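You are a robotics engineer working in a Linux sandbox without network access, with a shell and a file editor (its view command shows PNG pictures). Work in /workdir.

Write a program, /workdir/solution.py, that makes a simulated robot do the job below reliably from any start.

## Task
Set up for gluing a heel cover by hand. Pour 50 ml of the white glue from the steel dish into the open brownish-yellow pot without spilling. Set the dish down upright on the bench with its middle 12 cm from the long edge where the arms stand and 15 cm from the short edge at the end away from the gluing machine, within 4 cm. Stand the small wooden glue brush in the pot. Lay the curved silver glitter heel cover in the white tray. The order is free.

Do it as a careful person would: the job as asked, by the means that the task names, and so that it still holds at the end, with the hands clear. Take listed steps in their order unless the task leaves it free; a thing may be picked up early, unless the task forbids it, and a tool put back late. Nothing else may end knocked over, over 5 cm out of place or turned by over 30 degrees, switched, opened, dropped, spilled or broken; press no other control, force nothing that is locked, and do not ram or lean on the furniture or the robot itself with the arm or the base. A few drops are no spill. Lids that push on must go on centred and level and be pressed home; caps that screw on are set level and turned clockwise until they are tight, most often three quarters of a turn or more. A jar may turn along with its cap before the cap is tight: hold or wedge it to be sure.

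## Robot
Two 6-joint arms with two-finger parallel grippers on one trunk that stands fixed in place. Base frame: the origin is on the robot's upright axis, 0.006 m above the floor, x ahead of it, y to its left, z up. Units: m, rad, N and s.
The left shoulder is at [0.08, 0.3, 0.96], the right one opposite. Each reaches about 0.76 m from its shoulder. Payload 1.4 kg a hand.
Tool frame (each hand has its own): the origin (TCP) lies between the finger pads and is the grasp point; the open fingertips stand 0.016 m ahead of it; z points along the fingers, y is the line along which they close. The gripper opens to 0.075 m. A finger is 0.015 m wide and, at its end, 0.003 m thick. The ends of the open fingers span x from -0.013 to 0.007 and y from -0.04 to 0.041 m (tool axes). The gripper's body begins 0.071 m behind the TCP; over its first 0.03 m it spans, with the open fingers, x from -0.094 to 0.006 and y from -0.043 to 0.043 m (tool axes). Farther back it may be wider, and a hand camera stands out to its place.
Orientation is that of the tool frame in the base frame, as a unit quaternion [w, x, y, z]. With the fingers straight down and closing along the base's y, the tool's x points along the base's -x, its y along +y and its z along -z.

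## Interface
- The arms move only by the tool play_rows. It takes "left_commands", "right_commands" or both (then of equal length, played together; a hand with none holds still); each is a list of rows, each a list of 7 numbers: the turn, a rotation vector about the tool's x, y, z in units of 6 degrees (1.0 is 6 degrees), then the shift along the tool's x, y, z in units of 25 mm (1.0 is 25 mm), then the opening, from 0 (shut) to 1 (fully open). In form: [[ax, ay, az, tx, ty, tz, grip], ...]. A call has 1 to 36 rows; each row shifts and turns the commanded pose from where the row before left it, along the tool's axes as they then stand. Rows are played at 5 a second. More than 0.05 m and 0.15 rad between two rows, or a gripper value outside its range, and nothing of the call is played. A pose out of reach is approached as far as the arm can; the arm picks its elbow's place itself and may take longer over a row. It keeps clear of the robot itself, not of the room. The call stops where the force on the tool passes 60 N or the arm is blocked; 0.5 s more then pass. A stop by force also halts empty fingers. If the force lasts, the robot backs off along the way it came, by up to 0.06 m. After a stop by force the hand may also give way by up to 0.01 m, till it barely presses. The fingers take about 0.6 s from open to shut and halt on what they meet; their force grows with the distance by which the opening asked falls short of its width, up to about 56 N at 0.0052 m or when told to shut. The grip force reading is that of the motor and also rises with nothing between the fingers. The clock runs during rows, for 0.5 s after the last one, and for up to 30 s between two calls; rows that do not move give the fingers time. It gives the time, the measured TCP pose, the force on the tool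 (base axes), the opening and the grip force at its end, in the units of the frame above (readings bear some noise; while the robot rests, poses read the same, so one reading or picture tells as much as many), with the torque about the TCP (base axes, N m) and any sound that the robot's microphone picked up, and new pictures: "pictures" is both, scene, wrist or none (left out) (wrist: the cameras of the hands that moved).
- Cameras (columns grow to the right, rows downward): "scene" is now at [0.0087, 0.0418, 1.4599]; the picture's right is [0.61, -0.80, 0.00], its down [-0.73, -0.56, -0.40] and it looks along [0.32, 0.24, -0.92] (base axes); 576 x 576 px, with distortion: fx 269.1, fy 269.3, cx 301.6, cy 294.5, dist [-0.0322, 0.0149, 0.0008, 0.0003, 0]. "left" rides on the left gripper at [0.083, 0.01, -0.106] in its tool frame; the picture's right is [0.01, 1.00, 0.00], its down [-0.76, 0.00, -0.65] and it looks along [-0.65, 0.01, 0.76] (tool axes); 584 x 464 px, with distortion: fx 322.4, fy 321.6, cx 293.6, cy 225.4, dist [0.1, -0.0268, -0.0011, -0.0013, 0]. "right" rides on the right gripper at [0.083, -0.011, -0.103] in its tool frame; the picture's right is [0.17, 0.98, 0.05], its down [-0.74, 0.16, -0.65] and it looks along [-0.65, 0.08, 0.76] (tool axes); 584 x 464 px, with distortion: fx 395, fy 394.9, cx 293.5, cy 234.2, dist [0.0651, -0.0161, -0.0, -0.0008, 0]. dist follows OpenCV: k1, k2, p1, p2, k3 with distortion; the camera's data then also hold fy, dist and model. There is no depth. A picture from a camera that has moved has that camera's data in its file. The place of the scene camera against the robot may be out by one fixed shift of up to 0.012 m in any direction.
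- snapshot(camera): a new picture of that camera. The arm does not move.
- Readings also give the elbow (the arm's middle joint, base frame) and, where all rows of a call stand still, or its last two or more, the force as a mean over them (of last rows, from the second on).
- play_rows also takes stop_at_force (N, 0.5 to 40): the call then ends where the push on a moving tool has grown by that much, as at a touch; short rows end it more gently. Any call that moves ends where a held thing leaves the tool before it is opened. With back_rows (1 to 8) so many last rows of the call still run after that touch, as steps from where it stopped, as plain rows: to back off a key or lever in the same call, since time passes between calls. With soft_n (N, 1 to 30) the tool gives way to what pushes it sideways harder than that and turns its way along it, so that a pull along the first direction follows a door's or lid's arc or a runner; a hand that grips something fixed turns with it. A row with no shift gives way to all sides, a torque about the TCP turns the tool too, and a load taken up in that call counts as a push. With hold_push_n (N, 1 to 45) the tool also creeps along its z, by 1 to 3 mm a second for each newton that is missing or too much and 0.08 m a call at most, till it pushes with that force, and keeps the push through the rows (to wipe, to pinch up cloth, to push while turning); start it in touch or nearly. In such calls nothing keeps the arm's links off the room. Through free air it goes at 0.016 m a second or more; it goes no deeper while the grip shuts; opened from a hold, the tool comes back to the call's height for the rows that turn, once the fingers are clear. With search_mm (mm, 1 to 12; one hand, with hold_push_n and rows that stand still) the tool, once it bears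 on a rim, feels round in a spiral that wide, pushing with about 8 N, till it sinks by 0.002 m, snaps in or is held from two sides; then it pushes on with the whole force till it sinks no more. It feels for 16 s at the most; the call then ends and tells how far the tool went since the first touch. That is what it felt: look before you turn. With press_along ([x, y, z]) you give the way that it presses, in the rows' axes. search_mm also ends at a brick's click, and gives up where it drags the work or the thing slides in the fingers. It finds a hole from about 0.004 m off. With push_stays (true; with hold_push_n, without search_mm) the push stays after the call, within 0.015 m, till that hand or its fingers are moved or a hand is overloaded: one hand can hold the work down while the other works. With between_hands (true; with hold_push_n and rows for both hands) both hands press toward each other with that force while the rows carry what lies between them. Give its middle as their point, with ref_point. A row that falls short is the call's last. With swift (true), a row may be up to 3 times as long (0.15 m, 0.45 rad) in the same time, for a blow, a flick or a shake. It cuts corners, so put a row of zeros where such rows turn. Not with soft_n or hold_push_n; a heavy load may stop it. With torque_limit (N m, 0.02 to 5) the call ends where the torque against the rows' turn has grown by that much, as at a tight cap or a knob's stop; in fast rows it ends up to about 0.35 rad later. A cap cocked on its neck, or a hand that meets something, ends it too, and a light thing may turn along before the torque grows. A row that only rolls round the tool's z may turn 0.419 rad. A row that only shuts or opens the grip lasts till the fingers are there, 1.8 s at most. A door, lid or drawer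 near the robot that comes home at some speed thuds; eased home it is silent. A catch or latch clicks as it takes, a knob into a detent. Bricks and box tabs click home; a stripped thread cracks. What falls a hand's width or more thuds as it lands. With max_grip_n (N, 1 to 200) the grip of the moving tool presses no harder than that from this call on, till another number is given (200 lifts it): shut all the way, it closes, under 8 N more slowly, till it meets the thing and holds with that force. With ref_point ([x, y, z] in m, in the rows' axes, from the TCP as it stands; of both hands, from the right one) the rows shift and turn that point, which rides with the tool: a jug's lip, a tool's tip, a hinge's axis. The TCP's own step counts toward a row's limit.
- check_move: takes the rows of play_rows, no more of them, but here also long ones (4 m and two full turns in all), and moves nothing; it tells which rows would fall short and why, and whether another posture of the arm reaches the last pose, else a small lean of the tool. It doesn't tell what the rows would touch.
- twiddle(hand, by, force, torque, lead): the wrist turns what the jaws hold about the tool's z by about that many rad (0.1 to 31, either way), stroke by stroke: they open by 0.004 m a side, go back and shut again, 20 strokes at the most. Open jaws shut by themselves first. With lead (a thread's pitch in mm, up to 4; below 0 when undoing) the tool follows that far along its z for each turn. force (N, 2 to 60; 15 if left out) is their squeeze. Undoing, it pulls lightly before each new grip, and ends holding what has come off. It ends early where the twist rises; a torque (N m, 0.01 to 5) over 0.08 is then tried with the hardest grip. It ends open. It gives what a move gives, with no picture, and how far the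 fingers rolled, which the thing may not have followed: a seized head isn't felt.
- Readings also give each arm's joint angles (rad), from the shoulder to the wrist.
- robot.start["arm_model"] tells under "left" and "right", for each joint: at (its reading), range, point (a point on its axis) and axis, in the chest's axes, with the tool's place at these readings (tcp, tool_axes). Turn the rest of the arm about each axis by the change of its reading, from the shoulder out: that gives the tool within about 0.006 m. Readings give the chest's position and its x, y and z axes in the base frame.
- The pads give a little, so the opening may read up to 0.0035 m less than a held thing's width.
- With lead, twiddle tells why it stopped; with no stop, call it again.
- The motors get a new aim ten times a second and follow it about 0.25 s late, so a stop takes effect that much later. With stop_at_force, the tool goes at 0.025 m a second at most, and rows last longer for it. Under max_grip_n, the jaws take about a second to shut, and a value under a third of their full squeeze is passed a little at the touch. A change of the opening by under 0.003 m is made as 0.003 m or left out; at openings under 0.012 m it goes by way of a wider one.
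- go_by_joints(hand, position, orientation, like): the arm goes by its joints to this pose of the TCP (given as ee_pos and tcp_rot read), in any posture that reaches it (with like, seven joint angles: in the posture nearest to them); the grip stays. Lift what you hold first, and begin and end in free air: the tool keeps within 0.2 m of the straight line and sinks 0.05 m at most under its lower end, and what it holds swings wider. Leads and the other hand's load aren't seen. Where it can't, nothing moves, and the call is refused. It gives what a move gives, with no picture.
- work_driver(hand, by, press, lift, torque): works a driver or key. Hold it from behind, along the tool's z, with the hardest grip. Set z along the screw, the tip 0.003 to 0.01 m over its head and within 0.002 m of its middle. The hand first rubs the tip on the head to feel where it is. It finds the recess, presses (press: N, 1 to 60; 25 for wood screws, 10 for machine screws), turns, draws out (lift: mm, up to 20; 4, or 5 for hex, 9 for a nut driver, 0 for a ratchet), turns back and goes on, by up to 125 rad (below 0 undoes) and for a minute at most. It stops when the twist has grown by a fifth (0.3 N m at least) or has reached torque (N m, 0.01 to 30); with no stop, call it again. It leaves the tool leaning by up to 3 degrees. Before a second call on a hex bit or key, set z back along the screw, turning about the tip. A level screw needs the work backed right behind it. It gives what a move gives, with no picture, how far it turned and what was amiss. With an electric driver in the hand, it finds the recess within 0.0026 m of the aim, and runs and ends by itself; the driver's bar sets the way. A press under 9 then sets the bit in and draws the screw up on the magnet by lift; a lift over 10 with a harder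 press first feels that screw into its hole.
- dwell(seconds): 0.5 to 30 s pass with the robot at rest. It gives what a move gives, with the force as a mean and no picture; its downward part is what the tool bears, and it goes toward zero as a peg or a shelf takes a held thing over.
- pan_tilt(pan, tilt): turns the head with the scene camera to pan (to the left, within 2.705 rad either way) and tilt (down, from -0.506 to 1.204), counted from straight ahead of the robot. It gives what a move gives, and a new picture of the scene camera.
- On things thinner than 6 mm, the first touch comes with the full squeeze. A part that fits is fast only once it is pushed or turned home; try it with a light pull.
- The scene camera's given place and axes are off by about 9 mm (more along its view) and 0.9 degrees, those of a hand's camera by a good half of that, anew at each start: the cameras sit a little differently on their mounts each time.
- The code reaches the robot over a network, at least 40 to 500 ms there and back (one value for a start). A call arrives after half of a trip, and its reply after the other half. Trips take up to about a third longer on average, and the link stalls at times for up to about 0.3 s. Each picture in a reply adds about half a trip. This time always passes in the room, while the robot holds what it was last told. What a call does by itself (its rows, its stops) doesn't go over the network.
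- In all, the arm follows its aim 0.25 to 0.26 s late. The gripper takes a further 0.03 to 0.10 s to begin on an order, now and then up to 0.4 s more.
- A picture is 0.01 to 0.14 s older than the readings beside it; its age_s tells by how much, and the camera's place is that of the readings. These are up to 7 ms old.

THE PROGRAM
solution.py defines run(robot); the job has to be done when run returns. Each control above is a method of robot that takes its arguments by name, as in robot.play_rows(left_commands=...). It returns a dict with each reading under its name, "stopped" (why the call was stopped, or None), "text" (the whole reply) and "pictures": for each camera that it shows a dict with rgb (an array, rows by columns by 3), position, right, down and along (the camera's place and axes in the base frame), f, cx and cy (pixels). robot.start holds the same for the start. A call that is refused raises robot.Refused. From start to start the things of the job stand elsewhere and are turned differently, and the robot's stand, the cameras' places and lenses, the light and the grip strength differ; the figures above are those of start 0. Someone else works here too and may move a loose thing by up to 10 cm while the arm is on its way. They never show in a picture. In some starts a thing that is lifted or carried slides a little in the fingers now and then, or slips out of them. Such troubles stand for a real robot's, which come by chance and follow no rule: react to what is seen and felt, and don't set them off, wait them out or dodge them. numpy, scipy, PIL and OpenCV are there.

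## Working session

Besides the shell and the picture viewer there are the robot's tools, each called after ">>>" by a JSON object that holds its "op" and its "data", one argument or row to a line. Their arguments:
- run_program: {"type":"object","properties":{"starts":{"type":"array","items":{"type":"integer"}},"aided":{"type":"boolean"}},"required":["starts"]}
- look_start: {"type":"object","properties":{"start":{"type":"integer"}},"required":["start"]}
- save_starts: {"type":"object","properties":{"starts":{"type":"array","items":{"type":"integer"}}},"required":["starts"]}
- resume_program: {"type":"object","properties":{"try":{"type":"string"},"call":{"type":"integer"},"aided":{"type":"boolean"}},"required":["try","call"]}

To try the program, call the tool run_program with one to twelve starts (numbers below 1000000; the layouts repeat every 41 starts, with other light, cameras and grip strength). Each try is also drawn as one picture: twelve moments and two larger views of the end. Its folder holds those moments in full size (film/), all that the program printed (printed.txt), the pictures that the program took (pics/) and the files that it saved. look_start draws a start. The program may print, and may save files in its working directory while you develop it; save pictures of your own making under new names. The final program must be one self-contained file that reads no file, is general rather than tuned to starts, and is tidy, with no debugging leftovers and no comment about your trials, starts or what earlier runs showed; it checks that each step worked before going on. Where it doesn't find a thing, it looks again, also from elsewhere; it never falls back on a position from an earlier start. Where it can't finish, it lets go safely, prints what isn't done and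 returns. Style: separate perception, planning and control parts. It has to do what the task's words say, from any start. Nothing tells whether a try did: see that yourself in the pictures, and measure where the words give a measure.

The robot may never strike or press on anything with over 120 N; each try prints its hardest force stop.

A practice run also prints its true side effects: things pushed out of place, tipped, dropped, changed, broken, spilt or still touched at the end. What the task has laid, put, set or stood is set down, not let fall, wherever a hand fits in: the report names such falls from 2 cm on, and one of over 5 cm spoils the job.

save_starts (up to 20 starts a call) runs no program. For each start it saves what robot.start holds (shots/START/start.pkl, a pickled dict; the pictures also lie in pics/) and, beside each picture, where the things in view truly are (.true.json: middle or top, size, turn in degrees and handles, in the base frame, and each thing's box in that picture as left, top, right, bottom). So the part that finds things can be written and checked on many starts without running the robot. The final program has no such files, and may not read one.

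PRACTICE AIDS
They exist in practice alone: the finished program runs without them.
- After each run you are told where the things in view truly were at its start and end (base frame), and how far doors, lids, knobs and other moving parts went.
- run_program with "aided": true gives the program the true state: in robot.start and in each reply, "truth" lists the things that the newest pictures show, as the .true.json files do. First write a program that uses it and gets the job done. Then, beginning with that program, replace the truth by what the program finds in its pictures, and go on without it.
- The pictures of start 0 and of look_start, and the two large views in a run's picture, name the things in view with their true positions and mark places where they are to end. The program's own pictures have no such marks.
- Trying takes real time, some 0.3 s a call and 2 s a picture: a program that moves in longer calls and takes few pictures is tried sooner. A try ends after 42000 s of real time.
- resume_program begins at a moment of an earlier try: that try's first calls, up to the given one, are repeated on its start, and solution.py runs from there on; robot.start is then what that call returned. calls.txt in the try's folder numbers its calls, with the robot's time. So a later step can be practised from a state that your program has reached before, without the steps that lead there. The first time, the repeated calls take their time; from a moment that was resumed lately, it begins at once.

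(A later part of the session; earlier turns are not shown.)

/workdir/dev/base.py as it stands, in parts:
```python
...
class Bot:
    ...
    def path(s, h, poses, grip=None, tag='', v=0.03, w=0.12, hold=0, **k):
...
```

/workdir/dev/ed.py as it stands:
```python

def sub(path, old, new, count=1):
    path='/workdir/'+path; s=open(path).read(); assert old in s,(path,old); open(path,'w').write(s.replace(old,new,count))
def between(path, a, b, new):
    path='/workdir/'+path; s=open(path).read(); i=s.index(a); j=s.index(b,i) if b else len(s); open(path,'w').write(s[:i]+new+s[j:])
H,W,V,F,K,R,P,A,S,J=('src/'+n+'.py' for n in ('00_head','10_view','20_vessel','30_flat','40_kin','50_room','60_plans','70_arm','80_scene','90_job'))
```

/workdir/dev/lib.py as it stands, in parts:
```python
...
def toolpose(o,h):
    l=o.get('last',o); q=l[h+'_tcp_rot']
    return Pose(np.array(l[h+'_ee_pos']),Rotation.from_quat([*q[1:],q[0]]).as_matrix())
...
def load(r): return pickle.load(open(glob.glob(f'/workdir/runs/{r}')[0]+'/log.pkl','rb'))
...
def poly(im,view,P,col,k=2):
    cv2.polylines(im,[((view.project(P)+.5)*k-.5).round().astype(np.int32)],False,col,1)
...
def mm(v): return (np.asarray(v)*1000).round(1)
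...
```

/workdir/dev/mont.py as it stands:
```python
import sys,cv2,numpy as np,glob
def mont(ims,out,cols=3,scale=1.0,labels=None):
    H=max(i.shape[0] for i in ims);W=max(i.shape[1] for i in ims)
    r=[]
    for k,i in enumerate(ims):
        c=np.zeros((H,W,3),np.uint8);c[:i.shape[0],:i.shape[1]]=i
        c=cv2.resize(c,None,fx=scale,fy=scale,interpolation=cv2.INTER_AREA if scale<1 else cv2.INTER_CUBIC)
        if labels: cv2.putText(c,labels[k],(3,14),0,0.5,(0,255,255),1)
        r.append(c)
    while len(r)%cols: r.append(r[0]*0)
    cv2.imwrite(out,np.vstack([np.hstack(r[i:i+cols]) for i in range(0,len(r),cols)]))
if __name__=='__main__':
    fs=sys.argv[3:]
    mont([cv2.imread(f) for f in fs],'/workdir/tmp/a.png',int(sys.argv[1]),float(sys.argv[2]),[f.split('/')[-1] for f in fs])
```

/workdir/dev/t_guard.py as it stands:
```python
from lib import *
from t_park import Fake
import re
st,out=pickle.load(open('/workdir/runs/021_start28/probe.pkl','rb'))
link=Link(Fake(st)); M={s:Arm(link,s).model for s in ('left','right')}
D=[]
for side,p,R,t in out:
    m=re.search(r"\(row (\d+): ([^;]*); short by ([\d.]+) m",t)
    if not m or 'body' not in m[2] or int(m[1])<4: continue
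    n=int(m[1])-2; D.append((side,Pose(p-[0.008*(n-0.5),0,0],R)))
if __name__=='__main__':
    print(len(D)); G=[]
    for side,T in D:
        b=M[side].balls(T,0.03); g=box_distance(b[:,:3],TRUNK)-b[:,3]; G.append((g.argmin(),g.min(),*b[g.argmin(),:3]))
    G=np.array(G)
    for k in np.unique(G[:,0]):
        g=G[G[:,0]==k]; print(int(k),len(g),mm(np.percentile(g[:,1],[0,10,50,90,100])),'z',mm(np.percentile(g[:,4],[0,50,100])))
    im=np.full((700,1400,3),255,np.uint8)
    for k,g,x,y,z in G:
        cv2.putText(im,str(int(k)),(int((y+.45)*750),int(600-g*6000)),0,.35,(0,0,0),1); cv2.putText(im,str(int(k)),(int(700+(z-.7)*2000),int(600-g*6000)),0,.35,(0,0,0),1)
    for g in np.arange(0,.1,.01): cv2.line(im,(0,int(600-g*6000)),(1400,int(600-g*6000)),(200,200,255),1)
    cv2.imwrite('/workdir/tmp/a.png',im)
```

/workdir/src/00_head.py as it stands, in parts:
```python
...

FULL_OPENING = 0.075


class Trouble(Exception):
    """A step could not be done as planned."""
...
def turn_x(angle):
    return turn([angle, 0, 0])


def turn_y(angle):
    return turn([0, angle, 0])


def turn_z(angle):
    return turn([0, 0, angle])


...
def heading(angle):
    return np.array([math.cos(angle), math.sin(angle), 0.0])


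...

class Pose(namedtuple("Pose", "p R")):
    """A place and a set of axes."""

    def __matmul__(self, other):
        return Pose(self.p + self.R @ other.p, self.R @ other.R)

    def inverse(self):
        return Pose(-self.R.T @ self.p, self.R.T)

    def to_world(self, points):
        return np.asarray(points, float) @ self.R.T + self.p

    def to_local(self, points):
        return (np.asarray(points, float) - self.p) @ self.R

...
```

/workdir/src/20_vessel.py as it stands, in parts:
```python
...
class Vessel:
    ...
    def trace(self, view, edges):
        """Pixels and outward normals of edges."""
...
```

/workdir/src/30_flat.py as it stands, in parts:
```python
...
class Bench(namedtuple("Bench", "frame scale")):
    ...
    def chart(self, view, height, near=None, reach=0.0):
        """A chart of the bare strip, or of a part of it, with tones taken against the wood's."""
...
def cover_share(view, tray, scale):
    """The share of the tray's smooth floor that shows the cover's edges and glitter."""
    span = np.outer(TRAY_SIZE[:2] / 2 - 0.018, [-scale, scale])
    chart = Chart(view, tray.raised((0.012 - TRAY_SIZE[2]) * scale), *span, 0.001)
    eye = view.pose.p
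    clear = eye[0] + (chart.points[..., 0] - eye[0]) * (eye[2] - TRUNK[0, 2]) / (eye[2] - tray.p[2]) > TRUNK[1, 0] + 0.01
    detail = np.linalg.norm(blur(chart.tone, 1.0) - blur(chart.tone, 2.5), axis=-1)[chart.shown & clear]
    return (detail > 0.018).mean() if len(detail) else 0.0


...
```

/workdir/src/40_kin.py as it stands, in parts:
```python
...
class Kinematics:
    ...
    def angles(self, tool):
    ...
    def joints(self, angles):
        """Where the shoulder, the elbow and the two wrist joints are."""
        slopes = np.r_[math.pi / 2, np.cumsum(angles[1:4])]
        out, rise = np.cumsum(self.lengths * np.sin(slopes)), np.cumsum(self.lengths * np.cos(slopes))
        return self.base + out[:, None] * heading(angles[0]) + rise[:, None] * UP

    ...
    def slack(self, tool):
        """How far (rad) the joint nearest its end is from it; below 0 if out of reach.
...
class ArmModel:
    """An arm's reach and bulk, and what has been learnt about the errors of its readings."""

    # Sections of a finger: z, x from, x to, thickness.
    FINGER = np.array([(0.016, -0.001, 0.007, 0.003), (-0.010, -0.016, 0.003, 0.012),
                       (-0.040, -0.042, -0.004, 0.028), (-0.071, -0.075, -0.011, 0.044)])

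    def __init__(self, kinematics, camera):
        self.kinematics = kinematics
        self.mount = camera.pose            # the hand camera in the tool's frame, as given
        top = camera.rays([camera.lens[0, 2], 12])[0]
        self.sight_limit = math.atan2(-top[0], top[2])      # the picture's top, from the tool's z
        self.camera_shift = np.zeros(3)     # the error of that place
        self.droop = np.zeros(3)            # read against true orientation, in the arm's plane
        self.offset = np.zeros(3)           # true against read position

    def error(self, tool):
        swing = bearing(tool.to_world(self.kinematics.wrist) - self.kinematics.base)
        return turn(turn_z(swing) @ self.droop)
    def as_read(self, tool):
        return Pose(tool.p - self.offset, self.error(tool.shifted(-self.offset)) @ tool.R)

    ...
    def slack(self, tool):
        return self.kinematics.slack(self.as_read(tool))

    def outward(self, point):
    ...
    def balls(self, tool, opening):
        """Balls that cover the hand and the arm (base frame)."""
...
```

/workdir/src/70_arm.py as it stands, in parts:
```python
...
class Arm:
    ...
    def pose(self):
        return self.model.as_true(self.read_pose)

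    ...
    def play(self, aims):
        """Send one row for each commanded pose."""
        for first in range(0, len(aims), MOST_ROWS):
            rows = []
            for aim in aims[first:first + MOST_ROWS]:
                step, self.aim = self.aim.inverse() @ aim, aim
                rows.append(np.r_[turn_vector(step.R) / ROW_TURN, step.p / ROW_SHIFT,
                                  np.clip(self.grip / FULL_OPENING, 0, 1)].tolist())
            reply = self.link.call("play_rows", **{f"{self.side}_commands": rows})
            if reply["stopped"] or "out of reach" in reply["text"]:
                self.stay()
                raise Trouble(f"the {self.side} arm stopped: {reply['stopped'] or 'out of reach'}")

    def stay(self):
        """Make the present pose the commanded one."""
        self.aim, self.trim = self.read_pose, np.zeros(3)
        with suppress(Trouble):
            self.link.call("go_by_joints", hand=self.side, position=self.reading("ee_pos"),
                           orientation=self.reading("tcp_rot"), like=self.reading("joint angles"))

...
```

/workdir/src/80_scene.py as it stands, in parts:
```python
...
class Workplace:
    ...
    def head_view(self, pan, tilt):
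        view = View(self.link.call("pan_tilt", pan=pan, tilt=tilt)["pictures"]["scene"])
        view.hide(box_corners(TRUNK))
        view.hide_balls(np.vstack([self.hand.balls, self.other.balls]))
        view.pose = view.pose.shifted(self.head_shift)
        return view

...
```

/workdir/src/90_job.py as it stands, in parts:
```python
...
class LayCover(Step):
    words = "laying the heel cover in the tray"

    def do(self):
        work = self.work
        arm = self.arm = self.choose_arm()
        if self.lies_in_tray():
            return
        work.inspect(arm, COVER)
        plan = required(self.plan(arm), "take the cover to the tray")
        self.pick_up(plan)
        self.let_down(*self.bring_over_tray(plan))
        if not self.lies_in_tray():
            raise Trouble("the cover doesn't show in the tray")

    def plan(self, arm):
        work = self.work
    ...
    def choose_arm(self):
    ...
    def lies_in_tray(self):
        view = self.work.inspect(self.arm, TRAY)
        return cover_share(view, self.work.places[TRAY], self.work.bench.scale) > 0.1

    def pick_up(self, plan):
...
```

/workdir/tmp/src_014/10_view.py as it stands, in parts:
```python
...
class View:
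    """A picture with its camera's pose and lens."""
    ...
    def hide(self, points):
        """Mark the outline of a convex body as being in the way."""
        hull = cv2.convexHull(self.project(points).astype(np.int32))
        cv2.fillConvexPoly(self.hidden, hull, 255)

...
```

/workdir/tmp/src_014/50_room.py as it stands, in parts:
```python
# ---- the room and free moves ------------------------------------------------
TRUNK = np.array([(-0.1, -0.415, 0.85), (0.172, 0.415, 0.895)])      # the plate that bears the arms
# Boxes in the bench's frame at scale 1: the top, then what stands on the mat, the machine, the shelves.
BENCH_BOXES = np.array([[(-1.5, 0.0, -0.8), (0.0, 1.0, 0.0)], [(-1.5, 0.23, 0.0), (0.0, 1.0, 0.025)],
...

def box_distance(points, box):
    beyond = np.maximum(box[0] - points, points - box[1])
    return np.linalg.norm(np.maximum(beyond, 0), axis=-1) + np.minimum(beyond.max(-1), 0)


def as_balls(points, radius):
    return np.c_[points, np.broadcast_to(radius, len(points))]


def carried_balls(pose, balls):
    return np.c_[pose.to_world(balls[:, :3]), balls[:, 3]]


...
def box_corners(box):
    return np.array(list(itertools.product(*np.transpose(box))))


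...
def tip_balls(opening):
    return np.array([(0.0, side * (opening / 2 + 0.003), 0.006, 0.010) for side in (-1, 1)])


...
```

View /workdir/tmp/a.png

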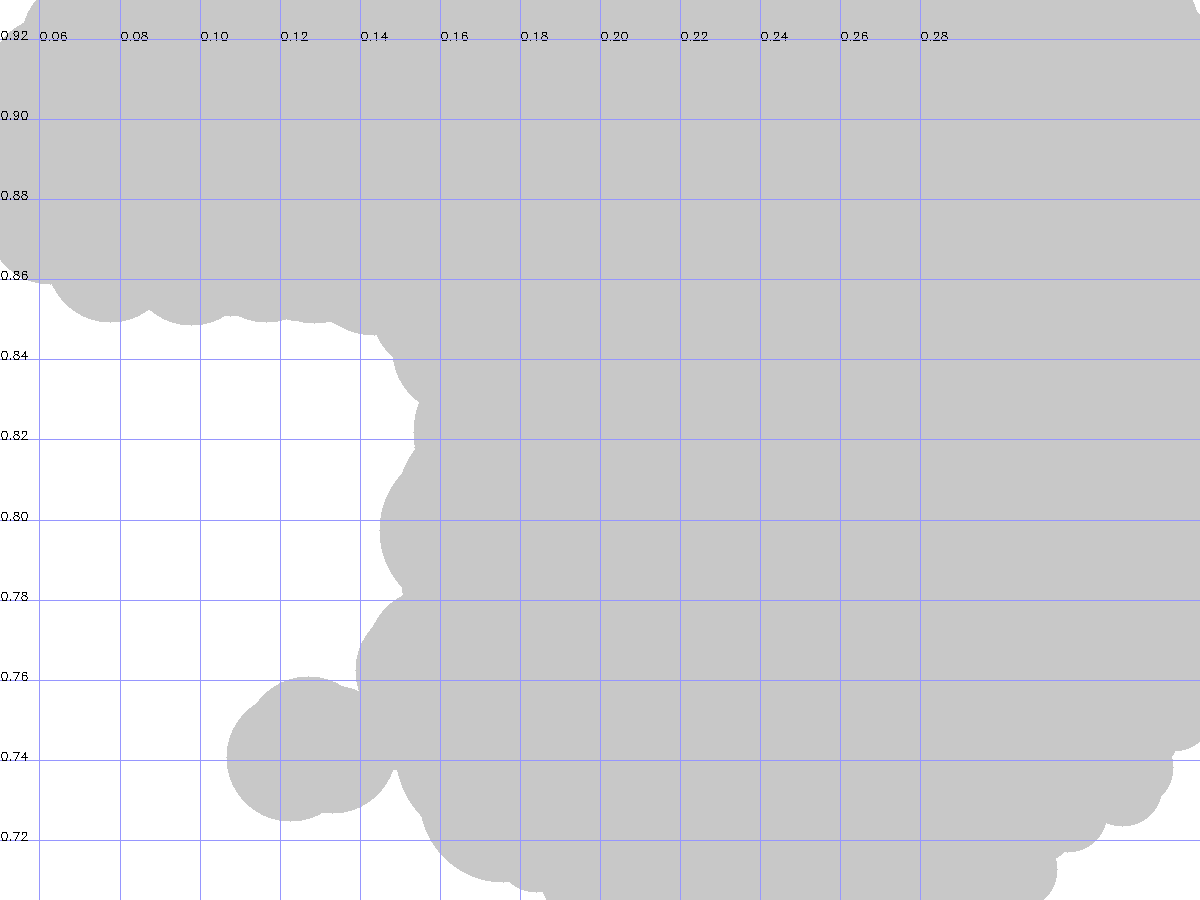

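```bash
cd /workdir/dev && cat > t_guard3.py <<'E'
from t_guard import *
for op in (0.03,0.075):
    BB=np.array([b for b in (np.vstack([M[s].balls(T,op),carried_balls(T,tip_balls(op))]) for s,T in D) if len(b)==24])
    def gaps(x):
        return box_distance(BB[...,:3],np.array([(-.1,-.415,x[1]),(x[0],.415,x[2])]))-BB[...,3]
    best=least_squares(lambda x:gaps(x).min(1),[.16,.76,.86],loss='soft_l1',f_scale=.004,bounds=([.13,.7,.83],[.19,.8,.89]))
    g=gaps(best.x); r=g.min(1); print(op,mm(best.x),mm(r.std()),mm(np.percentile(r,[0,2,10,50,90,98,100])))
    print([(k,int((g.argmin(1)==k).sum()),float(mm(np.median(r[g.argmin(1)==k]))),float(mm(r[g.argmin(1)==k].max()))) for k in range(24) if (g.argmin(1)==k).any()])
    Y=BB[np.arange(len(BB)),g.argmin(1)]
    for y in np.arange(-.4,.4,.1):
        m=(Y[:,1]>y)&(Y[:,1]<y+.1); print(round(y,1),m.sum(),m.any() and mm(np.percentile(r[m],[5,50,95])))
    for z in np.arange(.74,.92,.02):
        m=(Y[:,2]>z)&(Y[:,2]<z+.02); print('z',round(z,2),m.sum(),m.any() and mm(np.percentile(r[m],[5,50,95])))
E
OMP_NUM_THREADS=1 python t_guard3.py; ls /workdir/runs/020_start28/film | head -20
```

```text
0.03 [176.  800.  833.3] 13.4 [-31.8 -25.8 -19.2  -0.5  16.2  27.7  47. ]
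[(0, 1, -4.1, -4.1), (1, 209, -11.9, 33.2), (2, 1, 4.9, 4.9), (3, 32, 15.4, 30.4), (4, 57, 6.7, 28.8), (5, 27, -0.1, 25.2), (6, 2, 0.0, 0.5), (7, 22, -1.3, 8.6), (8, 37, 9.5, 23.0), (9, 66, 5.1, 30.6), (10, 45, -2.1, 37.1), (12, 33, -2.1, 8.8), (21, 19, -15.8, -2.7), (22, 34, 3.1, 36.8), (23, 72, 1.9, 47.0)]
-0.4 65 [-20.7   0.5  23.9]
-0.3 83 [-20.4  -0.3  24.8]
-0.2 124 [-20.    0.   19.2]
-0.1 104 [-23.9  -3.5  18.8]
-0.0 114 [-21.4  -0.1  21.5]
0.1 76 [-21.5  -1.7  16.6]
0.2 52 [-24.7   3.1  19.5]
0.3 28 [-27.4   0.6  38. ]
z 0.74 0 False
z 0.76 7 [-1.1  1.7  8.3]
z 0.78 80 [-18.9  -2.9  11.3]
z 0.8 134 [-25.4  -3.1  11.5]
z 0.82 172 [-25.1  -3.5  15.4]
z 0.84 188 [-16.6  -0.2  21.6]
z 0.86 73 [-10.1   8.5  24.1]
z 0.88 3 [31.1 33.2 36.7]
z 0.9 0 False
z 0.92 0 False
0.075 [157.9 787.5 847. ] 10.3 [-19.7 -13.1  -9.5  -0.4  14.6  24.6  63.2]
[(1, 255, -4.1, 49.1), (2, 8, 0.4, 12.7), (3, 14, 7.5, 18.0), (4, 87, 3.2, 24.2), (5, 18, 4.9, 24.9), (7, 5, 4.1, 11.3), (8, 16, 7.6, 23.4), (9, 101, 0.5, 25.6), (10, 27, 14.6, 31.0), (12, 4, 4.1, 6.9), (21, 24, -9.2, -0.2), (22, 31, 3.6, 46.4), (23, 67, 4.4, 63.2)]
-0.4 62 [-11.4  -1.   18.7]
-0.3 94 [-11.    0.2  21.7]
-0.2 122 [-8.4  0.5 18.1]
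-0.1 106 [-12.3  -0.9  15.6]
-0.0 109 [-11.3  -0.7  18.4]
0.1 72 [-12.5  -1.   17.2]
0.2 55 [-12.9  -0.1  15.9]
0.3 28 [-11.3   0.2  46.1]
z 0.74 0 False
z 0.76 21 [-7.4 -0.1 14.1]
z 0.78 90 [-12.5  -1.   12.3]
z 0.8 105 [-9.3 -0.5 18. ]
z 0.82 113 [-11.9  -0.4  15.6]
z 0.84 164 [-13.1  -2.8  20.1]
z 0.86 142 [-10.3   0.3  16.8]
z 0.88 18 [-5.6 11.3 26.9]
z 0.9 1 [34.7 34.7 34.7]
z 0.92 3 [47.5 48.  49. ]
00_0s.png
01_30s.png
02_54s.png
03_87s.png
04_112s.png
05_146s.png
06_177s.png
07_226s.png
08_279s.png
09_349s.png
10_434s.png
11_525s.png
```

```bash
cd /workdir/dev && cat > t_guard2.py <<'E'
from t_guard import *
F=[]
for side,T in D:
    k=M[side].kinematics; a=k.angles(T)
    if a is None: continue
    J=k.joints(a); R1=turn_z(a[0])@turn_y(a[1:4].sum()); R2=R1@turn_x(a[4])
    F.append((T,Pose(J[3],R2),Pose(J[3],R1),a))
Rm=np.array([[f[i].R for i in range(3)] for f in F]); Pm=np.array([[f[i].p for i in range(3)] for f in F])
X0=np.array([(.085,0,-.115,.02),(-.08,.04,-.06,.02),(-.08,-.04,-.06,.02),(-.01,.04,-.05,.02),(-.01,-.04,-.05,.02),(0,.03,0,.02),(0,-.03,0,.02),(-.044,0,-.12,.04)])
for extra in ([],[0,0],[1,1,2]):
  own=np.array([0]*8+extra)
  def gaps(x):
    X=x[2:].reshape(-1,4); W=np.einsum('nkij,kj->nki',Rm[:,own],X[:,:3])+Pm[:,own]
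    return box_distance(W,np.array([(-.1,-.415,x[0]),(.16,.415,x[1])]))-X[:,3]
  best=None
  for seed in range(5):
    rng=np.random.default_rng(seed); X=np.vstack([X0,np.c_[rng.normal(0,.04,(len(extra),3)),np.full(len(extra),.03)]]); x=np.r_[.78,.855,X.ravel()]
    lo=np.r_[.7,.83,np.tile([-.2,-.2,-.2,0],len(own))]; hi=np.r_[.82,.89,np.tile([.2,.2,.2,.09],len(own))]
    for s in (.005,.001):
        def res(x):
            g=gaps(x); m=g.min(1); return m-s*np.log(np.exp(-(g-m[:,None])/s).sum(1))
        x=least_squares(res,x,loss='soft_l1',f_scale=.004,max_nfev=40,bounds=(lo,hi)).x
    r=gaps(x).min(1)
    if best is None or r.std()<best[0]: best=r.std(),x
    if not extra: break
  x=best[1]; r=gaps(x).min(1); print(mm(r.std()),mm([r.min(),r.max()]),mm(x[:2])); print(np.c_[own,mm(x[2:].reshape(-1,4)),np.bincount(gaps(x).argmin(1),minlength=len(own))])
E
OMP_NUM_THREADS=1 python t_guard2.py
```

```text
6.0 [-13.3  48.6] [794.4 858.3]
[[   0.    82.1   -2.7 -121.    19.1  202. ]
 [   0.   -81.4   46.5  -60.7   19.    80. ]
 [   0.   -74.8  -40.   -58.8   27.3   55. ]
 [   0.    -8.    42.5  -52.7   23.9  123. ]
 [   0.    -5.8  -44.7  -53.2   21.3  106. ]
 [   0.   -16.3   27.3  -10.2   29.8   42. ]
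 [   0.    26.7  -25.2   10.     0.    24. ]
 [   0.   -44.3    2.3 -170.    31.9   25. ]]
4.9 [-20.2  32. ] [799.9 856.3]
[[   0.    79.2   -3.  -120.7   21.9  208. ]
 [   0.   -78.4   43.3  -61.7   23.3   82. ]
 [   0.   -73.2  -39.6  -60.7   28.4   46. ]
 [   0.    -4.8   49.1  -57.    17.4   90. ]
 [   0.   -13.   -37.9  -51.7   30.2  111. ]
 [   0.     5.8   46.3  -18.     6.6   44. ]
 [   0.   -73.5 -163.7 -187.3    0.     9. ]
 [   0.   -43.9    0.9 -168.5   33.7   23. ]
 [   0.    77.1  -15.3   29.7    0.    32. ]
 [   0.   -27.7   25.4   63.6   32.2   12. ]]
5.9 [-13.1  48.4] [794.1 858.5]
[[   0.    82.2   -2.5 -121.    19.   202. ]
 [   0.   -82.1   47.9  -61.4   17.6   77. ]
 [   0.   -75.   -40.2  -58.7   27.1   55. ]
 [   0.    -5.3   46.5  -55.2   19.4  111. ]
 [   0.    -5.5  -45.2  -53.2   20.7  107. ]
 [   0.     6.2   44.9  -12.7    5.6   44. ]
 [   0.    26.9  -25.1   10.4    0.    25. ]
 [   0.   -51.5   48.4  -31.3    8.8   11. ]
 [   1.  -183.2 -105.5   -2.8    2.2    1. ]
 [   1.     8.     1.2    1.1   28.4   19. ]
 [   2.  -110.4   66.2  -11.7   12.5    5. ]]
```

```bash
cd /workdir/dev && cat > /tmp/q.py <<'E'
import sys; sys.path.insert(0,'/workdir/dev')
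from lib import *
ims=[]
def show(o):
    c,p=next(iter(o['pictures'].items())); v=View(p)
    if c!='scene': v.pose=Pose(*o['pose'])
    im=cv2.convertScaleAbs(v.rgb[...,::-1].copy(),alpha=1.5)
    for x,z,col in ((.172,.895,(0,0,255)),(.16,.858,(0,255,0)),(.16,.795,(255,255,0))):
        P=np.c_[np.full(80,x),np.linspace(-.415,.415,80),np.full(80,z)]; P=P[v.pose.to_local(P)[:,2]>.05]
        if len(P): poly(im,v,P,col,k=1)
    ims.append(cv2.resize(im,(580,480)))
L=load('020_start28'); show(L[3][1] if 'scene' in L[3][1]['pictures'] else next(o for t,o in L[1:] if 'scene' in o['pictures']))
for i in (239,243): show(L[i][1])
for r in ('020_start22','020_start36','020_start5'):
    L=load(r); T=open(f'/workdir/runs/{r}/trace.txt').read().split('\n'); show(L[[int(l[1:4]) for l in T if 'cover share' in l][0]][1])
cv2.imwrite('/workdir/tmp/a.png',np.vstack([np.hstack(ims[:3]),np.hstack(ims[3:])]))
E
python /tmp/q.py
```

```text
(no output)
```

View /workdir/tmp/a.png

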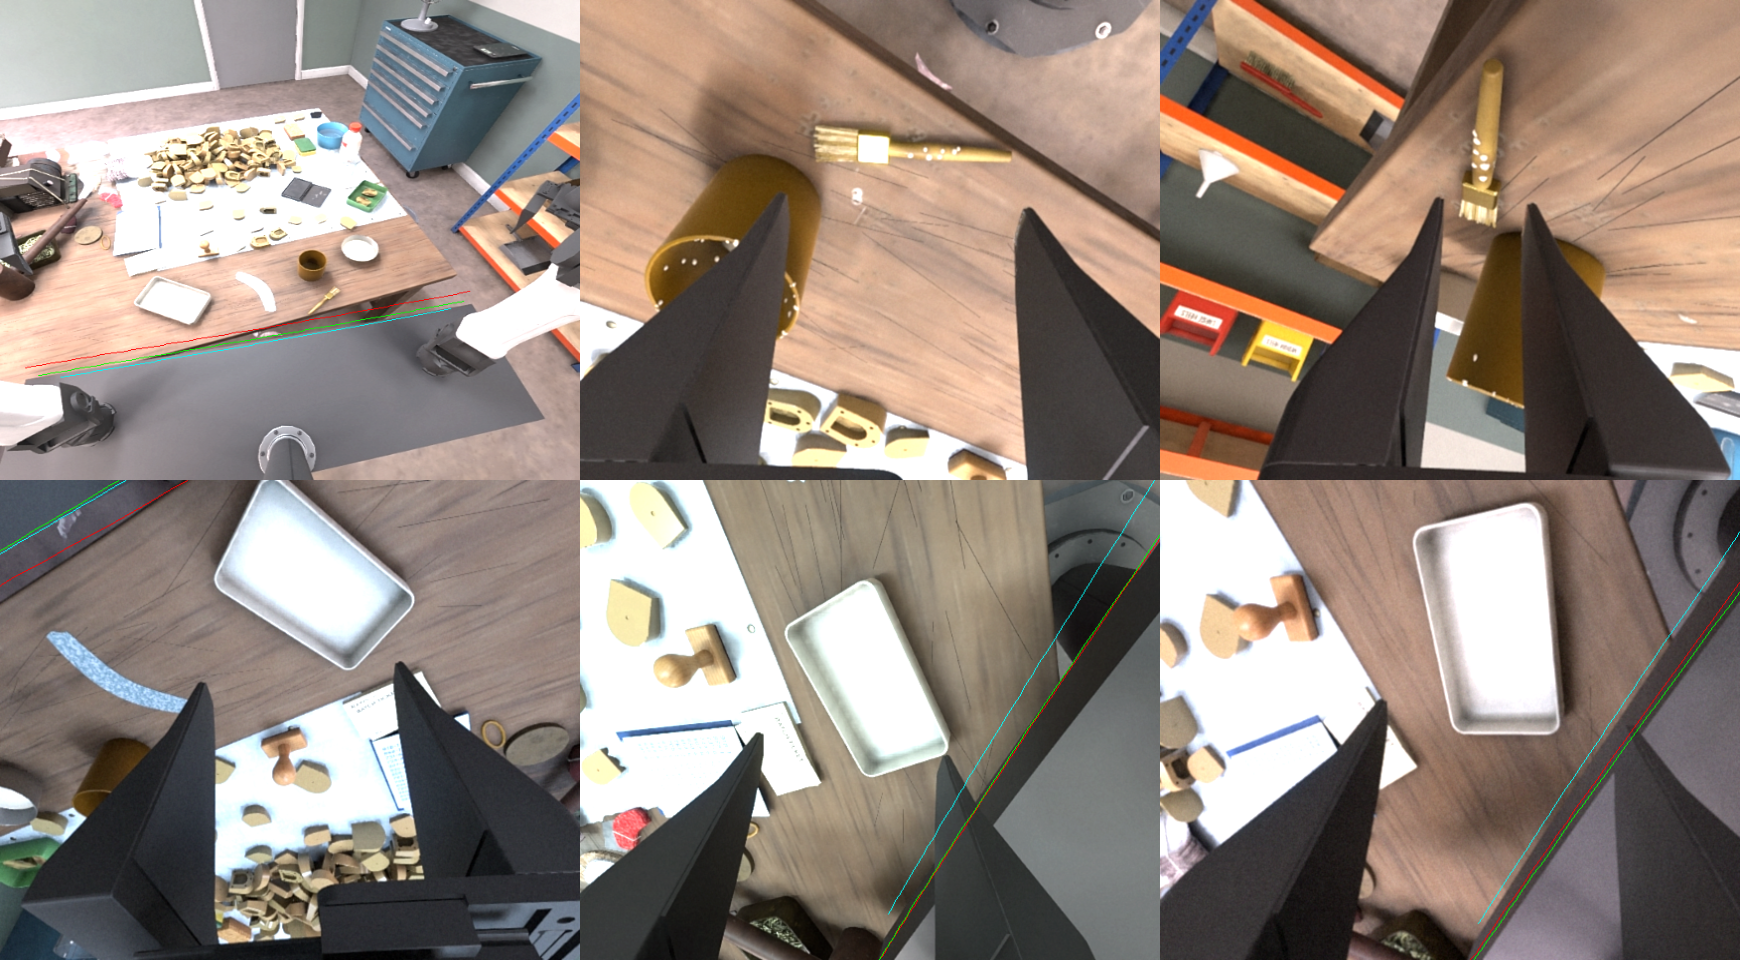

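```bash
cd /workdir/dev && for w in cover brush; do OMP_NUM_THREADS=1 python t_plan.py $w > /tmp/old_$w.txt; done; python - <<'E'
from ed import *
sub(R,'''TRUNK = np.array([(-0.1, -0.415, 0.85), (0.172, 0.415, 0.895)])      # the plate that bears the arms
''','')
sub(H,'''FULL_OPENING = 0.075
''','''FULL_OPENING = 0.075
TRUNK = np.array([(-0.1, -0.415, 0.795), (0.16, 0.415, 0.858)])      # the plate that bears the arms
''')
sub(K,'''                       (-0.040, -0.042, -0.004, 0.028), (-0.071, -0.075, -0.011, 0.044)])
''','''                       (-0.040, -0.042, -0.004, 0.028), (-0.071, -0.075, -0.011, 0.044)])
    # Balls (tool axes) that the robot itself keeps off its trunk.
    GUARDED = np.array([(0.082, 0.0, -0.121, 0.021), (-0.044, 0.0, -0.168, 0.034)] + [
        (x, side * y, z, 0.023) for side in (-1, 1)
        for x, y, z in ((-0.078, 0.044, -0.06), (-0.007, 0.044, -0.053), (-0.005, 0.028, -0.008))])
''')
sub(K,'''        self.offset = np.zeros(3)           # true against read position
''','''        self.offset = np.zeros(3)           # true against read position
        self.berth = 0.0                    # kept from the trunk, beyond what the robot keeps
''')
sub(K,'''        return self.kinematics.slack(self.as_read(tool))
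''','''        """The joints' slack, or the way left to the trunk (a decimetre for a radian) if that is less."""
        read = self.as_read(tool)
        gap = (box_distance(read.to_world(self.GUARDED[:, :3]), TRUNK) - self.GUARDED[:, 3]).min()
        return min(self.kinematics.slack(read), (gap - self.berth) / 0.1)
''')
sub(A,'''                self.stay()
                raise Trouble(f"the {self.side} arm stopped''','''                self.model.berth += 0.008 * ("robot's body" in reply["text"])
                self.stay()
                raise Trouble(f"the {self.side} arm stopped''')
sub(S,"view.hide(box_corners(TRUNK))","view.hide(box_corners(TRUNK) + heading(0) * 0.012)")
between(F,'    eye = view.pose.p\n    clear = eye[0]','    detail = np','''    sight = chart.points[..., None, :] + (view.pose.p - chart.points)[..., None, :] * np.linspace(0.1, 0.7, 13)[:, None]
    clear = box_distance(sight, TRUNK).min(-1) > 0.012
''')
# box_distance is geometry
between(R,'def box_distance(','def as_balls','')
sub(H,'''class Pose(''','''def box_distance(points, box):
    beyond = np.maximum(box[0] - points, points - box[1])
    return np.linalg.norm(np.maximum(beyond, 0), axis=-1) + np.minimum(beyond.max(-1), 0)


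class Pose(''')
sub(J,'''    words = "laying the heel cover in the tray"

    def do(self):
        work = self.work
        arm = self.arm = self.choose_arm()
        if self.lies_in_tray():
''','''    words = "laying the heel cover in the tray"
    origin = None       # where the cover was last taken up, and a pose above that

    def do(self):
        work = self.work
        arm = self.arm = self.choose_arm()
        if self.lies_in_tray() and self.origin:
''')
sub(J,"self.work.bench.scale) > 0.1\n","self.work.bench.scale) > 0.19\n")
E
cat t_share.py; OMP_NUM_THREADS=1 python t_share.py 2>&1 | tail -60; for w in cover brush; do OMP_NUM_THREADS=1 python t_plan.py $w > /tmp/new_$w.txt; done; paste -d'|' <(cut -c1-75 /tmp/old_brush.txt) <(cut -c1-75 /tmp/new_brush.txt)
```

```text
from lib import *
import os,re
ims=[]
for d in sorted(glob.glob('/workdir/runs/0[12]*/trace.txt')):
    r=d.split('/')[-2]; p=f'/workdir/tmp/c_{r}.pkl'
    if not os.path.exists(p):
        L=load(r); pickle.dump([(int(l[1:4]),{k:L[int(l[1:4])][1][k] for k in ('pictures','pose','hidden','balls','bench','places')}) for l in open(d) if 'cover share' in l],open(p,'wb'))
    rows=pickle.load(open(p,'rb'))
    for i,o in rows[:1]+rows[1:][-1:]:
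        v=logview(o); b=Bench(Pose(*o['bench'][0]),o['bench'][1]); t=find_flat(v,b,TRAY,Pose(*o['places']['tray']))
        if t is None: continue
        ch=Chart(v,t.raised(-.027),(-.1,.1),(-.06,.06),.001); im=sample(v.rgb,v.project(ch.points))[:120,:200,::-1].copy()
        cv2.putText(im,f'{r[1:3]}_{r[9:]}:{i} {cover_share(v,t,b.scale):.2f}',(2,12),0,.45,(0,0,255),1); ims.append(im); print(f'{r[1:3]}_{r[9:]}:{i}={cover_share(v,t,b.scale):.2f}',end=' ')
ims=ims[-48:]
while len(ims)%6: ims.append(ims[0]*0)
cv2.imwrite('/workdir/tmp/a.png',np.vstack([np.hstack(ims[k:k+6]) for k in range(0,len(ims),6)]))
14_12:9=0.02 14_12:55=0.37 14_25:9=0.02 14_25:59=0.35 14_3:9=0.04 14_3:102=0.04 14_7:9=0.01 14_7:57=0.32 16_10:9=0.03 16_10:61=0.37 16_19:9=0.03 16_19:88=0.34 16_25:9=0.02 16_25:80=0.42 16_44:9=0.04 16_44:68=0.37 18_16:10=0.03 18_16:152=0.03 18_44:9=0.04 18_44:58=0.42 18_7:9=0.01 18_7:59=0.35 19_16:9=0.03 19_16:66=0.51 19_29:9=0.06 19_29:112=0.53 19_44:9=0.04 19_44:58=0.39 19_7:9=0.01 19_7:59=0.38 20_21:9=0.02 20_21:68=0.39 20_22:16=0.04 20_22:76=0.45 20_23:9=0.03 20_23:68=0.36 20_28:14=0.01 20_28:60=0.40 20_30:9=0.02 20_30:70=0.42 20_36:9=0.03 20_36:72=0.39 20_37:9=0.01 20_5:9=0.03 20_5:61=0.48 0  0.26 34  hold -27.6 glance 0.08 gap 0.047 0.6s|0  0.26 34  hold -27.6 glance 0.08 gap 0.047 0.6s
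1  1.22 0 STOP hold -27.7 glance 0.08 gap 0.031 2.1s|1  1.22 0 STOP hold -27.7 glance 0.08 gap 0.031 2.1s
2  1.21 0 STOP hold -27.7 glance 0.08 gap 0.037 1.6s|2  1.21 0 STOP hold -27.7 glance 0.08 gap 0.037 1.7s
3  0.66 34  hold -27.6 glance 0.08 gap 0.033 0.5s|3  0.66 34  hold -27.6 glance 0.08 gap 0.033 0.6s
4  0.56 35  hold -27.6 glance 0.08 gap 0.037 0.6s|4  0.56 35  hold -27.6 glance 0.08 gap 0.037 0.7s
5  0.65 35  hold -27.6 glance 0.08 gap 0.033 0.5s|5  0.65 35  hold -27.6 glance 0.08 gap 0.033 0.6s
6  0.36 34  hold -27.6 glance 0.08 gap 0.036 0.7s|6  0.36 34  hold -27.6 glance 0.08 gap 0.036 0.8s
7  0.31 46  hold -27.7 glance 0.08 gap 0.019 0.6s|7  0.31 46  hold -27.7 glance 0.08 gap 0.019 0.6s
8  0.88 38  hold -27.6 glance 0.08 gap 0.034 0.6s|8  0.88 38  hold -27.6 glance 0.08 gap 0.034 0.7s
9  0.18 46  hold -27.7 glance 0.08 gap 0.048 0.5s|9  0.18 46  hold -27.7 glance 0.08 gap 0.048 0.6s
10  1.27 11 STOP hold -27.7 glance 0.08 gap 0.043 1.8s|10  1.27 11 STOP hold -27.7 glance 0.08 gap 0.043 2.0s
11  1.26 0 STOP hold -27.7 glance 0.08 gap 0.031 1.6s|11  1.26 0 STOP hold -27.7 glance 0.08 gap 0.031 1.7s
12  0.18 46  hold -27.7 glance 0.08 gap 0.039 0.6s|12  0.18 46  hold -27.7 glance 0.08 gap 0.039 0.7s
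13  0.76 23  hold -27.1 glance 0.08 gap 0.046 0.6s|13  0.76 23  hold -27.1 glance 0.08 gap 0.046 0.7s
14  1.36 11 STOP hold -27.7 glance 0.08 gap 0.027 1.9s|14  1.36 11 STOP hold -27.7 glance 0.08 gap 0.027 1.9s
15  1.24 0 STOP hold -27.7 glance 0.08 gap 0.030 1.8s|15  1.24 0 STOP hold -27.7 glance 0.08 gap 0.030 1.9s
16  0.26 34  hold -27.6 glance 0.08 gap 0.046 0.6s|16  0.26 34  hold -27.6 glance 0.08 gap 0.046 0.7s
17  1.46 0 STOP hold -27.7 glance 0.08 gap 0.046 2.1s|17  1.46 0 STOP hold -27.7 glance 0.08 gap 0.046 2.2s
18  0.73 23  hold -27.1 glance 0.08 gap 0.032 0.6s|18  0.73 23  hold -27.1 glance 0.08 gap 0.032 0.7s
19  0.18 46  hold -27.7 glance 0.08 gap 0.039 0.6s|19  0.18 46  hold -27.7 glance 0.08 gap 0.039 0.7s
20  0.22 34  hold -27.6 glance 0.08 gap 0.031 0.7s|20  0.22 34  hold -27.6 glance 0.08 gap 0.031 0.7s
21  1.19 0 STOP hold -27.7 glance 0.08 gap 0.033 2.2s|21  1.19 0 STOP hold -27.7 glance 0.08 gap 0.033 2.3s
22  1.44 0 STOP hold -27.6 glance 0.08 gap 0.032 2.9s|22  1.30 0 STOP hold -27.6 glance 0.08 gap 0.021 2.2s
23  1.44 0 STOP hold -27.7 glance 0.08 gap 0.029 1.6s|23  1.44 0 STOP hold -27.7 glance 0.08 gap 0.029 1.8s
24  1.24 0 STOP hold -27.7 glance 0.08 gap 0.033 2.1s|24  1.24 0 STOP hold -27.7 glance 0.08 gap 0.033 2.2s
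25  1.27 11 STOP hold -27.7 glance 0.08 gap 0.038 1.7s|25  1.27 11 STOP hold -27.7 glance 0.08 gap 0.038 1.8s
26  1.26 11 STOP hold -27.7 glance 0.08 gap 0.045 1.8s|26  1.26 11 STOP hold -27.7 glance 0.08 gap 0.045 1.9s
27  1.19 0 STOP hold -27.7 glance 0.08 gap 0.041 1.9s|27  1.19 0 STOP hold -27.7 glance 0.08 gap 0.041 2.1s
28  0.95 35  hold -27.6 glance 0.08 gap 0.017 0.9s|28  1.32 0 STOP hold -27.7 glance 0.08 gap 0.034 2.3s
29  0.30 34  hold -27.6 glance 0.08 gap 0.040 0.7s|29  0.30 34  hold -27.6 glance 0.08 gap 0.040 0.8s
30  1.51 34 STOP hold -27.6 glance 0.08 gap 0.043 1.9s|30  1.51 34 STOP hold -27.6 glance 0.08 gap 0.043 2.0s
31  1.24 0 STOP hold -27.7 glance 0.08 gap 0.023 1.9s|31  1.24 0 STOP hold -27.7 glance 0.08 gap 0.023 2.0s
32  1.21 0 STOP hold -27.7 glance 0.08 gap 0.040 2.3s|32  1.21 0 STOP hold -27.7 glance 0.08 gap 0.040 2.2s
33  1.20 0 STOP hold -27.7 glance 0.08 gap 0.034 2.0s|33  1.20 0 STOP hold -27.7 glance 0.08 gap 0.034 2.1s
34  0.18 46  hold -27.7 glance 0.08 gap 0.030 0.6s|34  0.18 46  hold -27.7 glance 0.08 gap 0.031 0.7s
35  1.21 0 STOP hold -27.7 glance 0.08 gap 0.039 2.2s|35  1.21 0 STOP hold -27.7 glance 0.08 gap 0.039 2.1s
36  1.19 0 STOP hold -27.7 glance 0.08 gap 0.028 2.1s|36  1.19 0 STOP hold -27.7 glance 0.08 gap 0.028 2.2s
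37  2.12 23  hold -19.1 glance 0.08 gap 0.047 0.5s|37  2.12 23  hold -19.1 glance 0.08 gap 0.047 0.6s
38  0.58 34  hold -27.6 glance 0.08 gap 0.041 0.6s|38  0.58 34  hold -27.6 glance 0.08 gap 0.041 0.7s
39  0.62 35  hold -27.6 glance 0.08 gap 0.035 0.7s|39  0.62 35  hold -27.6 glance 0.08 gap 0.035 0.8s
```

```bash
cd /workdir/dev && paste -d'\n' <(sed 's/ [0-9.]*s$//' /tmp/old_cover.txt) <(sed 's/ [0-9.]*s$//' /tmp/new_cover.txt) | uniq -u; cat > t_guard4.py <<'E'
from lib import *
from t_park import Fake
for d in sorted(glob.glob('/workdir/runs/0[12][90]*/log.pkl')):
    L=pickle.load(open(d,'rb')); out=[]
    for i,(t,o) in enumerate(L):
        if o.get('control')=='play_rows':
            s='left' if 'left_commands' in o['args'] else 'right'; T=toolpose(o,s); G=ArmModel.GUARDED
            g=box_distance(T.to_world(G[:,:3]),TRUNK)-G[:,3]; out.append((float(mm(g.min())),int(g.argmin()),i,"robot's body" in o['text']))
    print(d.split('/')[-2],sorted(x for x in out if not x[3])[:1],[x[:3] for x in out if x[3]])
E
python t_guard4.py
```

```text
3  ['0.51 pitch 19 19 lean 0 gap 20.6 z 4', '0.24 pitch 0 0 lean 0 gap 18.0 z 4']
3  ['0.51 pitch 19 19 lean 0 gap 32.6 z 4', '0.24 pitch 0 0 lean 0 gap 18.0 z 4']
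4  ['0.26 pitch 10 10 lean 0 gap 17.2 z 4', '0.01 pitch 0 0 lean 0 gap 14.2 z 4']
4  ['0.26 pitch 10 10 lean 0 gap 25.6 z 4', '0.00 pitch 0 0 lean 0 gap 18.1 z 4']
5  ['0.64 pitch 10 10 lean -7 gap 12.5 z 4', '0.66 pitch 10 29 lean 0 gap 18.5 z 4']
5  ['0.46 pitch 10 0 lean 0 gap 16.6 z 4', '0.37 pitch 10 10 lean 0 gap 12.0 z 4']
6  ['0.81 pitch 19 19 lean 7 gap 15.7 z 4', '0.51 pitch 19 19 lean 0 gap 28.2 z 4']
6  ['0.51 pitch 19 19 lean 0 gap 21.1 z 4', '0.51 pitch 19 19 lean 0 gap 28.2 z 4']
7  ['1.80 pitch 19 -10 lean 0 gap 13.1 z 18', '1.63 pitch 0 -10 lean 7 gap 11.6 z 18']
7  ['0.92 pitch 19 0 lean 0 gap 18.2 z 4', '0.05 pitch 0 0 lean 0 gap 18.2 z 4']
8  ['1.14 pitch 10 -10 lean 0 gap 9.0 z 4', '0.76 pitch 10 19 lean 0 gap 21.0 z 4']
8  ['0.81 pitch 10 0 lean 0 gap 13.3 z 11', '0.26 pitch 10 10 lean 0 gap 15.8 z 4']
9  ['0.00 pitch 0 0 lean 0 gap 16.6 z 4', '0.62 pitch 0 29 lean 0 gap 14.3 z 4']
9  ['0.00 pitch 0 0 lean 0 gap 16.6 z 4', '0.71 pitch 0 19 lean 7 gap 20.5 z 4']
10  ['0.47 pitch 10 0 lean 0 gap 16.0 z 4', '0.20 pitch 0 10 lean 0 gap 24.3 z 4']
10  ['0.47 pitch 10 0 lean 0 gap 16.9 z 4', '0.00 pitch 0 0 lean 0 gap 16.9 z 4']
12  ['0.76 pitch 10 0 lean -7 gap 14.6 z 4', '0.66 pitch 10 29 lean 0 gap 19.4 z 4']
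12  ['0.46 pitch 10 0 lean 0 gap 16.8 z 4', '0.66 pitch 10 29 lean 0 gap 31.2 z 4']
13  ['0.71 pitch 0 0 lean 0 gap 12.5 z 18', '0.67 pitch 0 10 lean 7 gap 11.5 z 4']
13  ['0.71 pitch 0 0 lean 0 gap 12.5 z 18', '0.50 pitch 0 10 lean 7 gap 19.9 z 4']
14  ['0.91 pitch 0 -10 lean 0 gap 12.5 z 18', '0.87 pitch 10 39 lean 0 gap 24.1 z 4']
14  ['0.40 pitch 0 0 lean 0 gap 12.4 z 11', '0.57 pitch 0 -10 lean 0 gap 9.8 z 4']
16  ['2.30 pitch 10 9 lean -28 gap 10.8 z 11', '2.17 pitch 10 9 lean 21 gap 12.4 z 18']
16  ['0.77 pitch 10 0 lean 0 gap 15.3 z 11', '0.77 pitch 10 0 lean 0 gap 16.3 z 11']
17  ['0.26 pitch 10 10 lean 0 gap 24.8 z 4', '0.32 pitch 0 10 lean 0 gap 12.0 z 4']
17  ['0.26 pitch 10 10 lean 0 gap 24.8 z 4', '0.38 pitch 0 0 lean 0 gap 12.6 z 4']
20  ['0.08 pitch 0 0 lean 0 gap 18.2 z 4', '0.01 pitch 0 0 lean 0 gap 17.8 z 4']
20  ['0.08 pitch 0 0 lean 0 gap 18.2 z 4', '0.01 pitch 0 0 lean 0 gap 27.5 z 4']
21  ['0.46 pitch 10 10 lean 0 gap 18.8 z 4', '0.36 pitch 0 0 lean 7 gap 13.0 z 4']
21  ['0.46 pitch 10 10 lean 0 gap 24.8 z 4', '0.38 pitch 0 0 lean 0 gap 12.6 z 4']
23  ['0.46 pitch 10 0 lean 0 gap 17.9 z 4', '0.46 pitch 10 0 lean 0 gap 17.9 z 4']
23  ['0.26 pitch 10 10 lean 0 gap 25.4 z 4', '0.26 pitch 10 10 lean 0 gap 25.4 z 4']
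26  ['1.31 pitch 10 -10 lean 0 gap 13.8 z 18', '1.70 pitch 10 39 lean -7 gap 10.9 z 4']
26  ['0.77 pitch 10 0 lean 0 gap 17.5 z 11', '0.92 pitch -10 -10 lean 7 gap 15.0 z 4']
27  ['0.55 pitch 10 10 lean 0 gap 15.3 z 4', '0.76 pitch 10 19 lean 0 gap 17.9 z 4']
27  ['0.26 pitch 10 10 lean 0 gap 17.8 z 4', '0.46 pitch 10 19 lean 0 gap 16.0 z 4']
29  ['2.32 pitch 19 26 lean -28 gap 12.4 z 11', '2.58 pitch -10 -9 lean 21 gap 9.2 z 18']
29  ['1.92 pitch 10 -10 lean 7 gap 10.7 z 18', '1.59 pitch -10 -9 lean 14 gap 13.1 z 18']
30  ['0.86 pitch 0 -10 lean 0 gap 13.5 z 18', '0.61 pitch 0 29 lean 0 gap 17.8 z 4']
30  ['0.32 pitch 0 0 lean 0 gap 16.7 z 11', '0.34 pitch 0 0 lean 0 gap 13.8 z 11']
32  ['1.64 pitch 10 -10 lean 0 gap 13.2 z 18', '0.50 pitch 0 19 lean 0 gap 13.8 z 4']
32  ['1.10 pitch 10 -10 lean 0 gap 9.3 z 4', '0.49 pitch 0 19 lean 0 gap 14.0 z 4']
34  ['0.96 pitch 10 29 lean -7 gap 16.7 z 4', '0.69 pitch 0 29 lean 0 gap 17.0 z 4']
34  ['0.76 pitch 10 0 lean 0 gap 10.3 z 4', '0.28 pitch -10 -10 lean 0 gap 13.7 z 4']
35  ['2.11 pitch 10 -19 lean 0 gap 8.3 z 18', '1.00 pitch 0 29 lean 0 gap 10.8 z 4']
35  ['1.30 pitch 10 -10 lean 0 gap 8.1 z 4', '0.58 pitch -10 -10 lean 0 gap 10.2 z 4']
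36  ['0.51 pitch 19 19 lean 0 gap 27.8 z 4', '0.26 pitch 10 10 lean 0 gap 20.9 z 4']
36  ['0.51 pitch 19 19 lean 0 gap 32.7 z 4', '0.26 pitch 10 10 lean 0 gap 20.9 z 4']
37  ['0.52 pitch 10 0 lean 0 gap 17.9 z 4', '0.46 pitch 10 19 lean 0 gap 22.9 z 4']
37  ['0.32 pitch 10 10 lean 0 gap 20.6 z 4', '0.28 pitch 10 10 lean 0 gap 13.7 z 4']
38  ['0.51 pitch 19 19 lean 0 gap 27.5 z 4', '0.00 pitch 0 0 lean 0 gap 17.4 z 4']
38  ['0.51 pitch 19 19 lean 0 gap 32.0 z 4', '0.00 pitch 0 0 lean 0 gap 17.4 z 4']
010_start22 [(82.5, 2, 1, False)] []
019_start16 [(26.3, 7, 63, False)] []
019_start29 [(13.3, 7, 99, False)] []
019_start44 [(66.8, 0, 49, False)] []
019_start7 [(59.9, 7, 39, False)] []
020_start21 [(8.8, 5, 57, False)] []
020_start22 [(7.9, 0, 221, False)] []
020_start23 [(53.2, 6, 59, False)] []
020_start28 [(10.9, 0, 277, False)] [(11.5, 0, 244), (11.6, 0, 255), (10.0, 0, 262), (9.9, 0, 270), (10.5, 0, 280), (11.8, 0, 291)]
020_start30 [(9.2, 5, 61, False)] []
020_start36 [(45.9, 0, 63, False)] []
020_start37 [(111.5, 7, 8, False)] []
020_start5 [(32.2, 0, 52, False)] []
```

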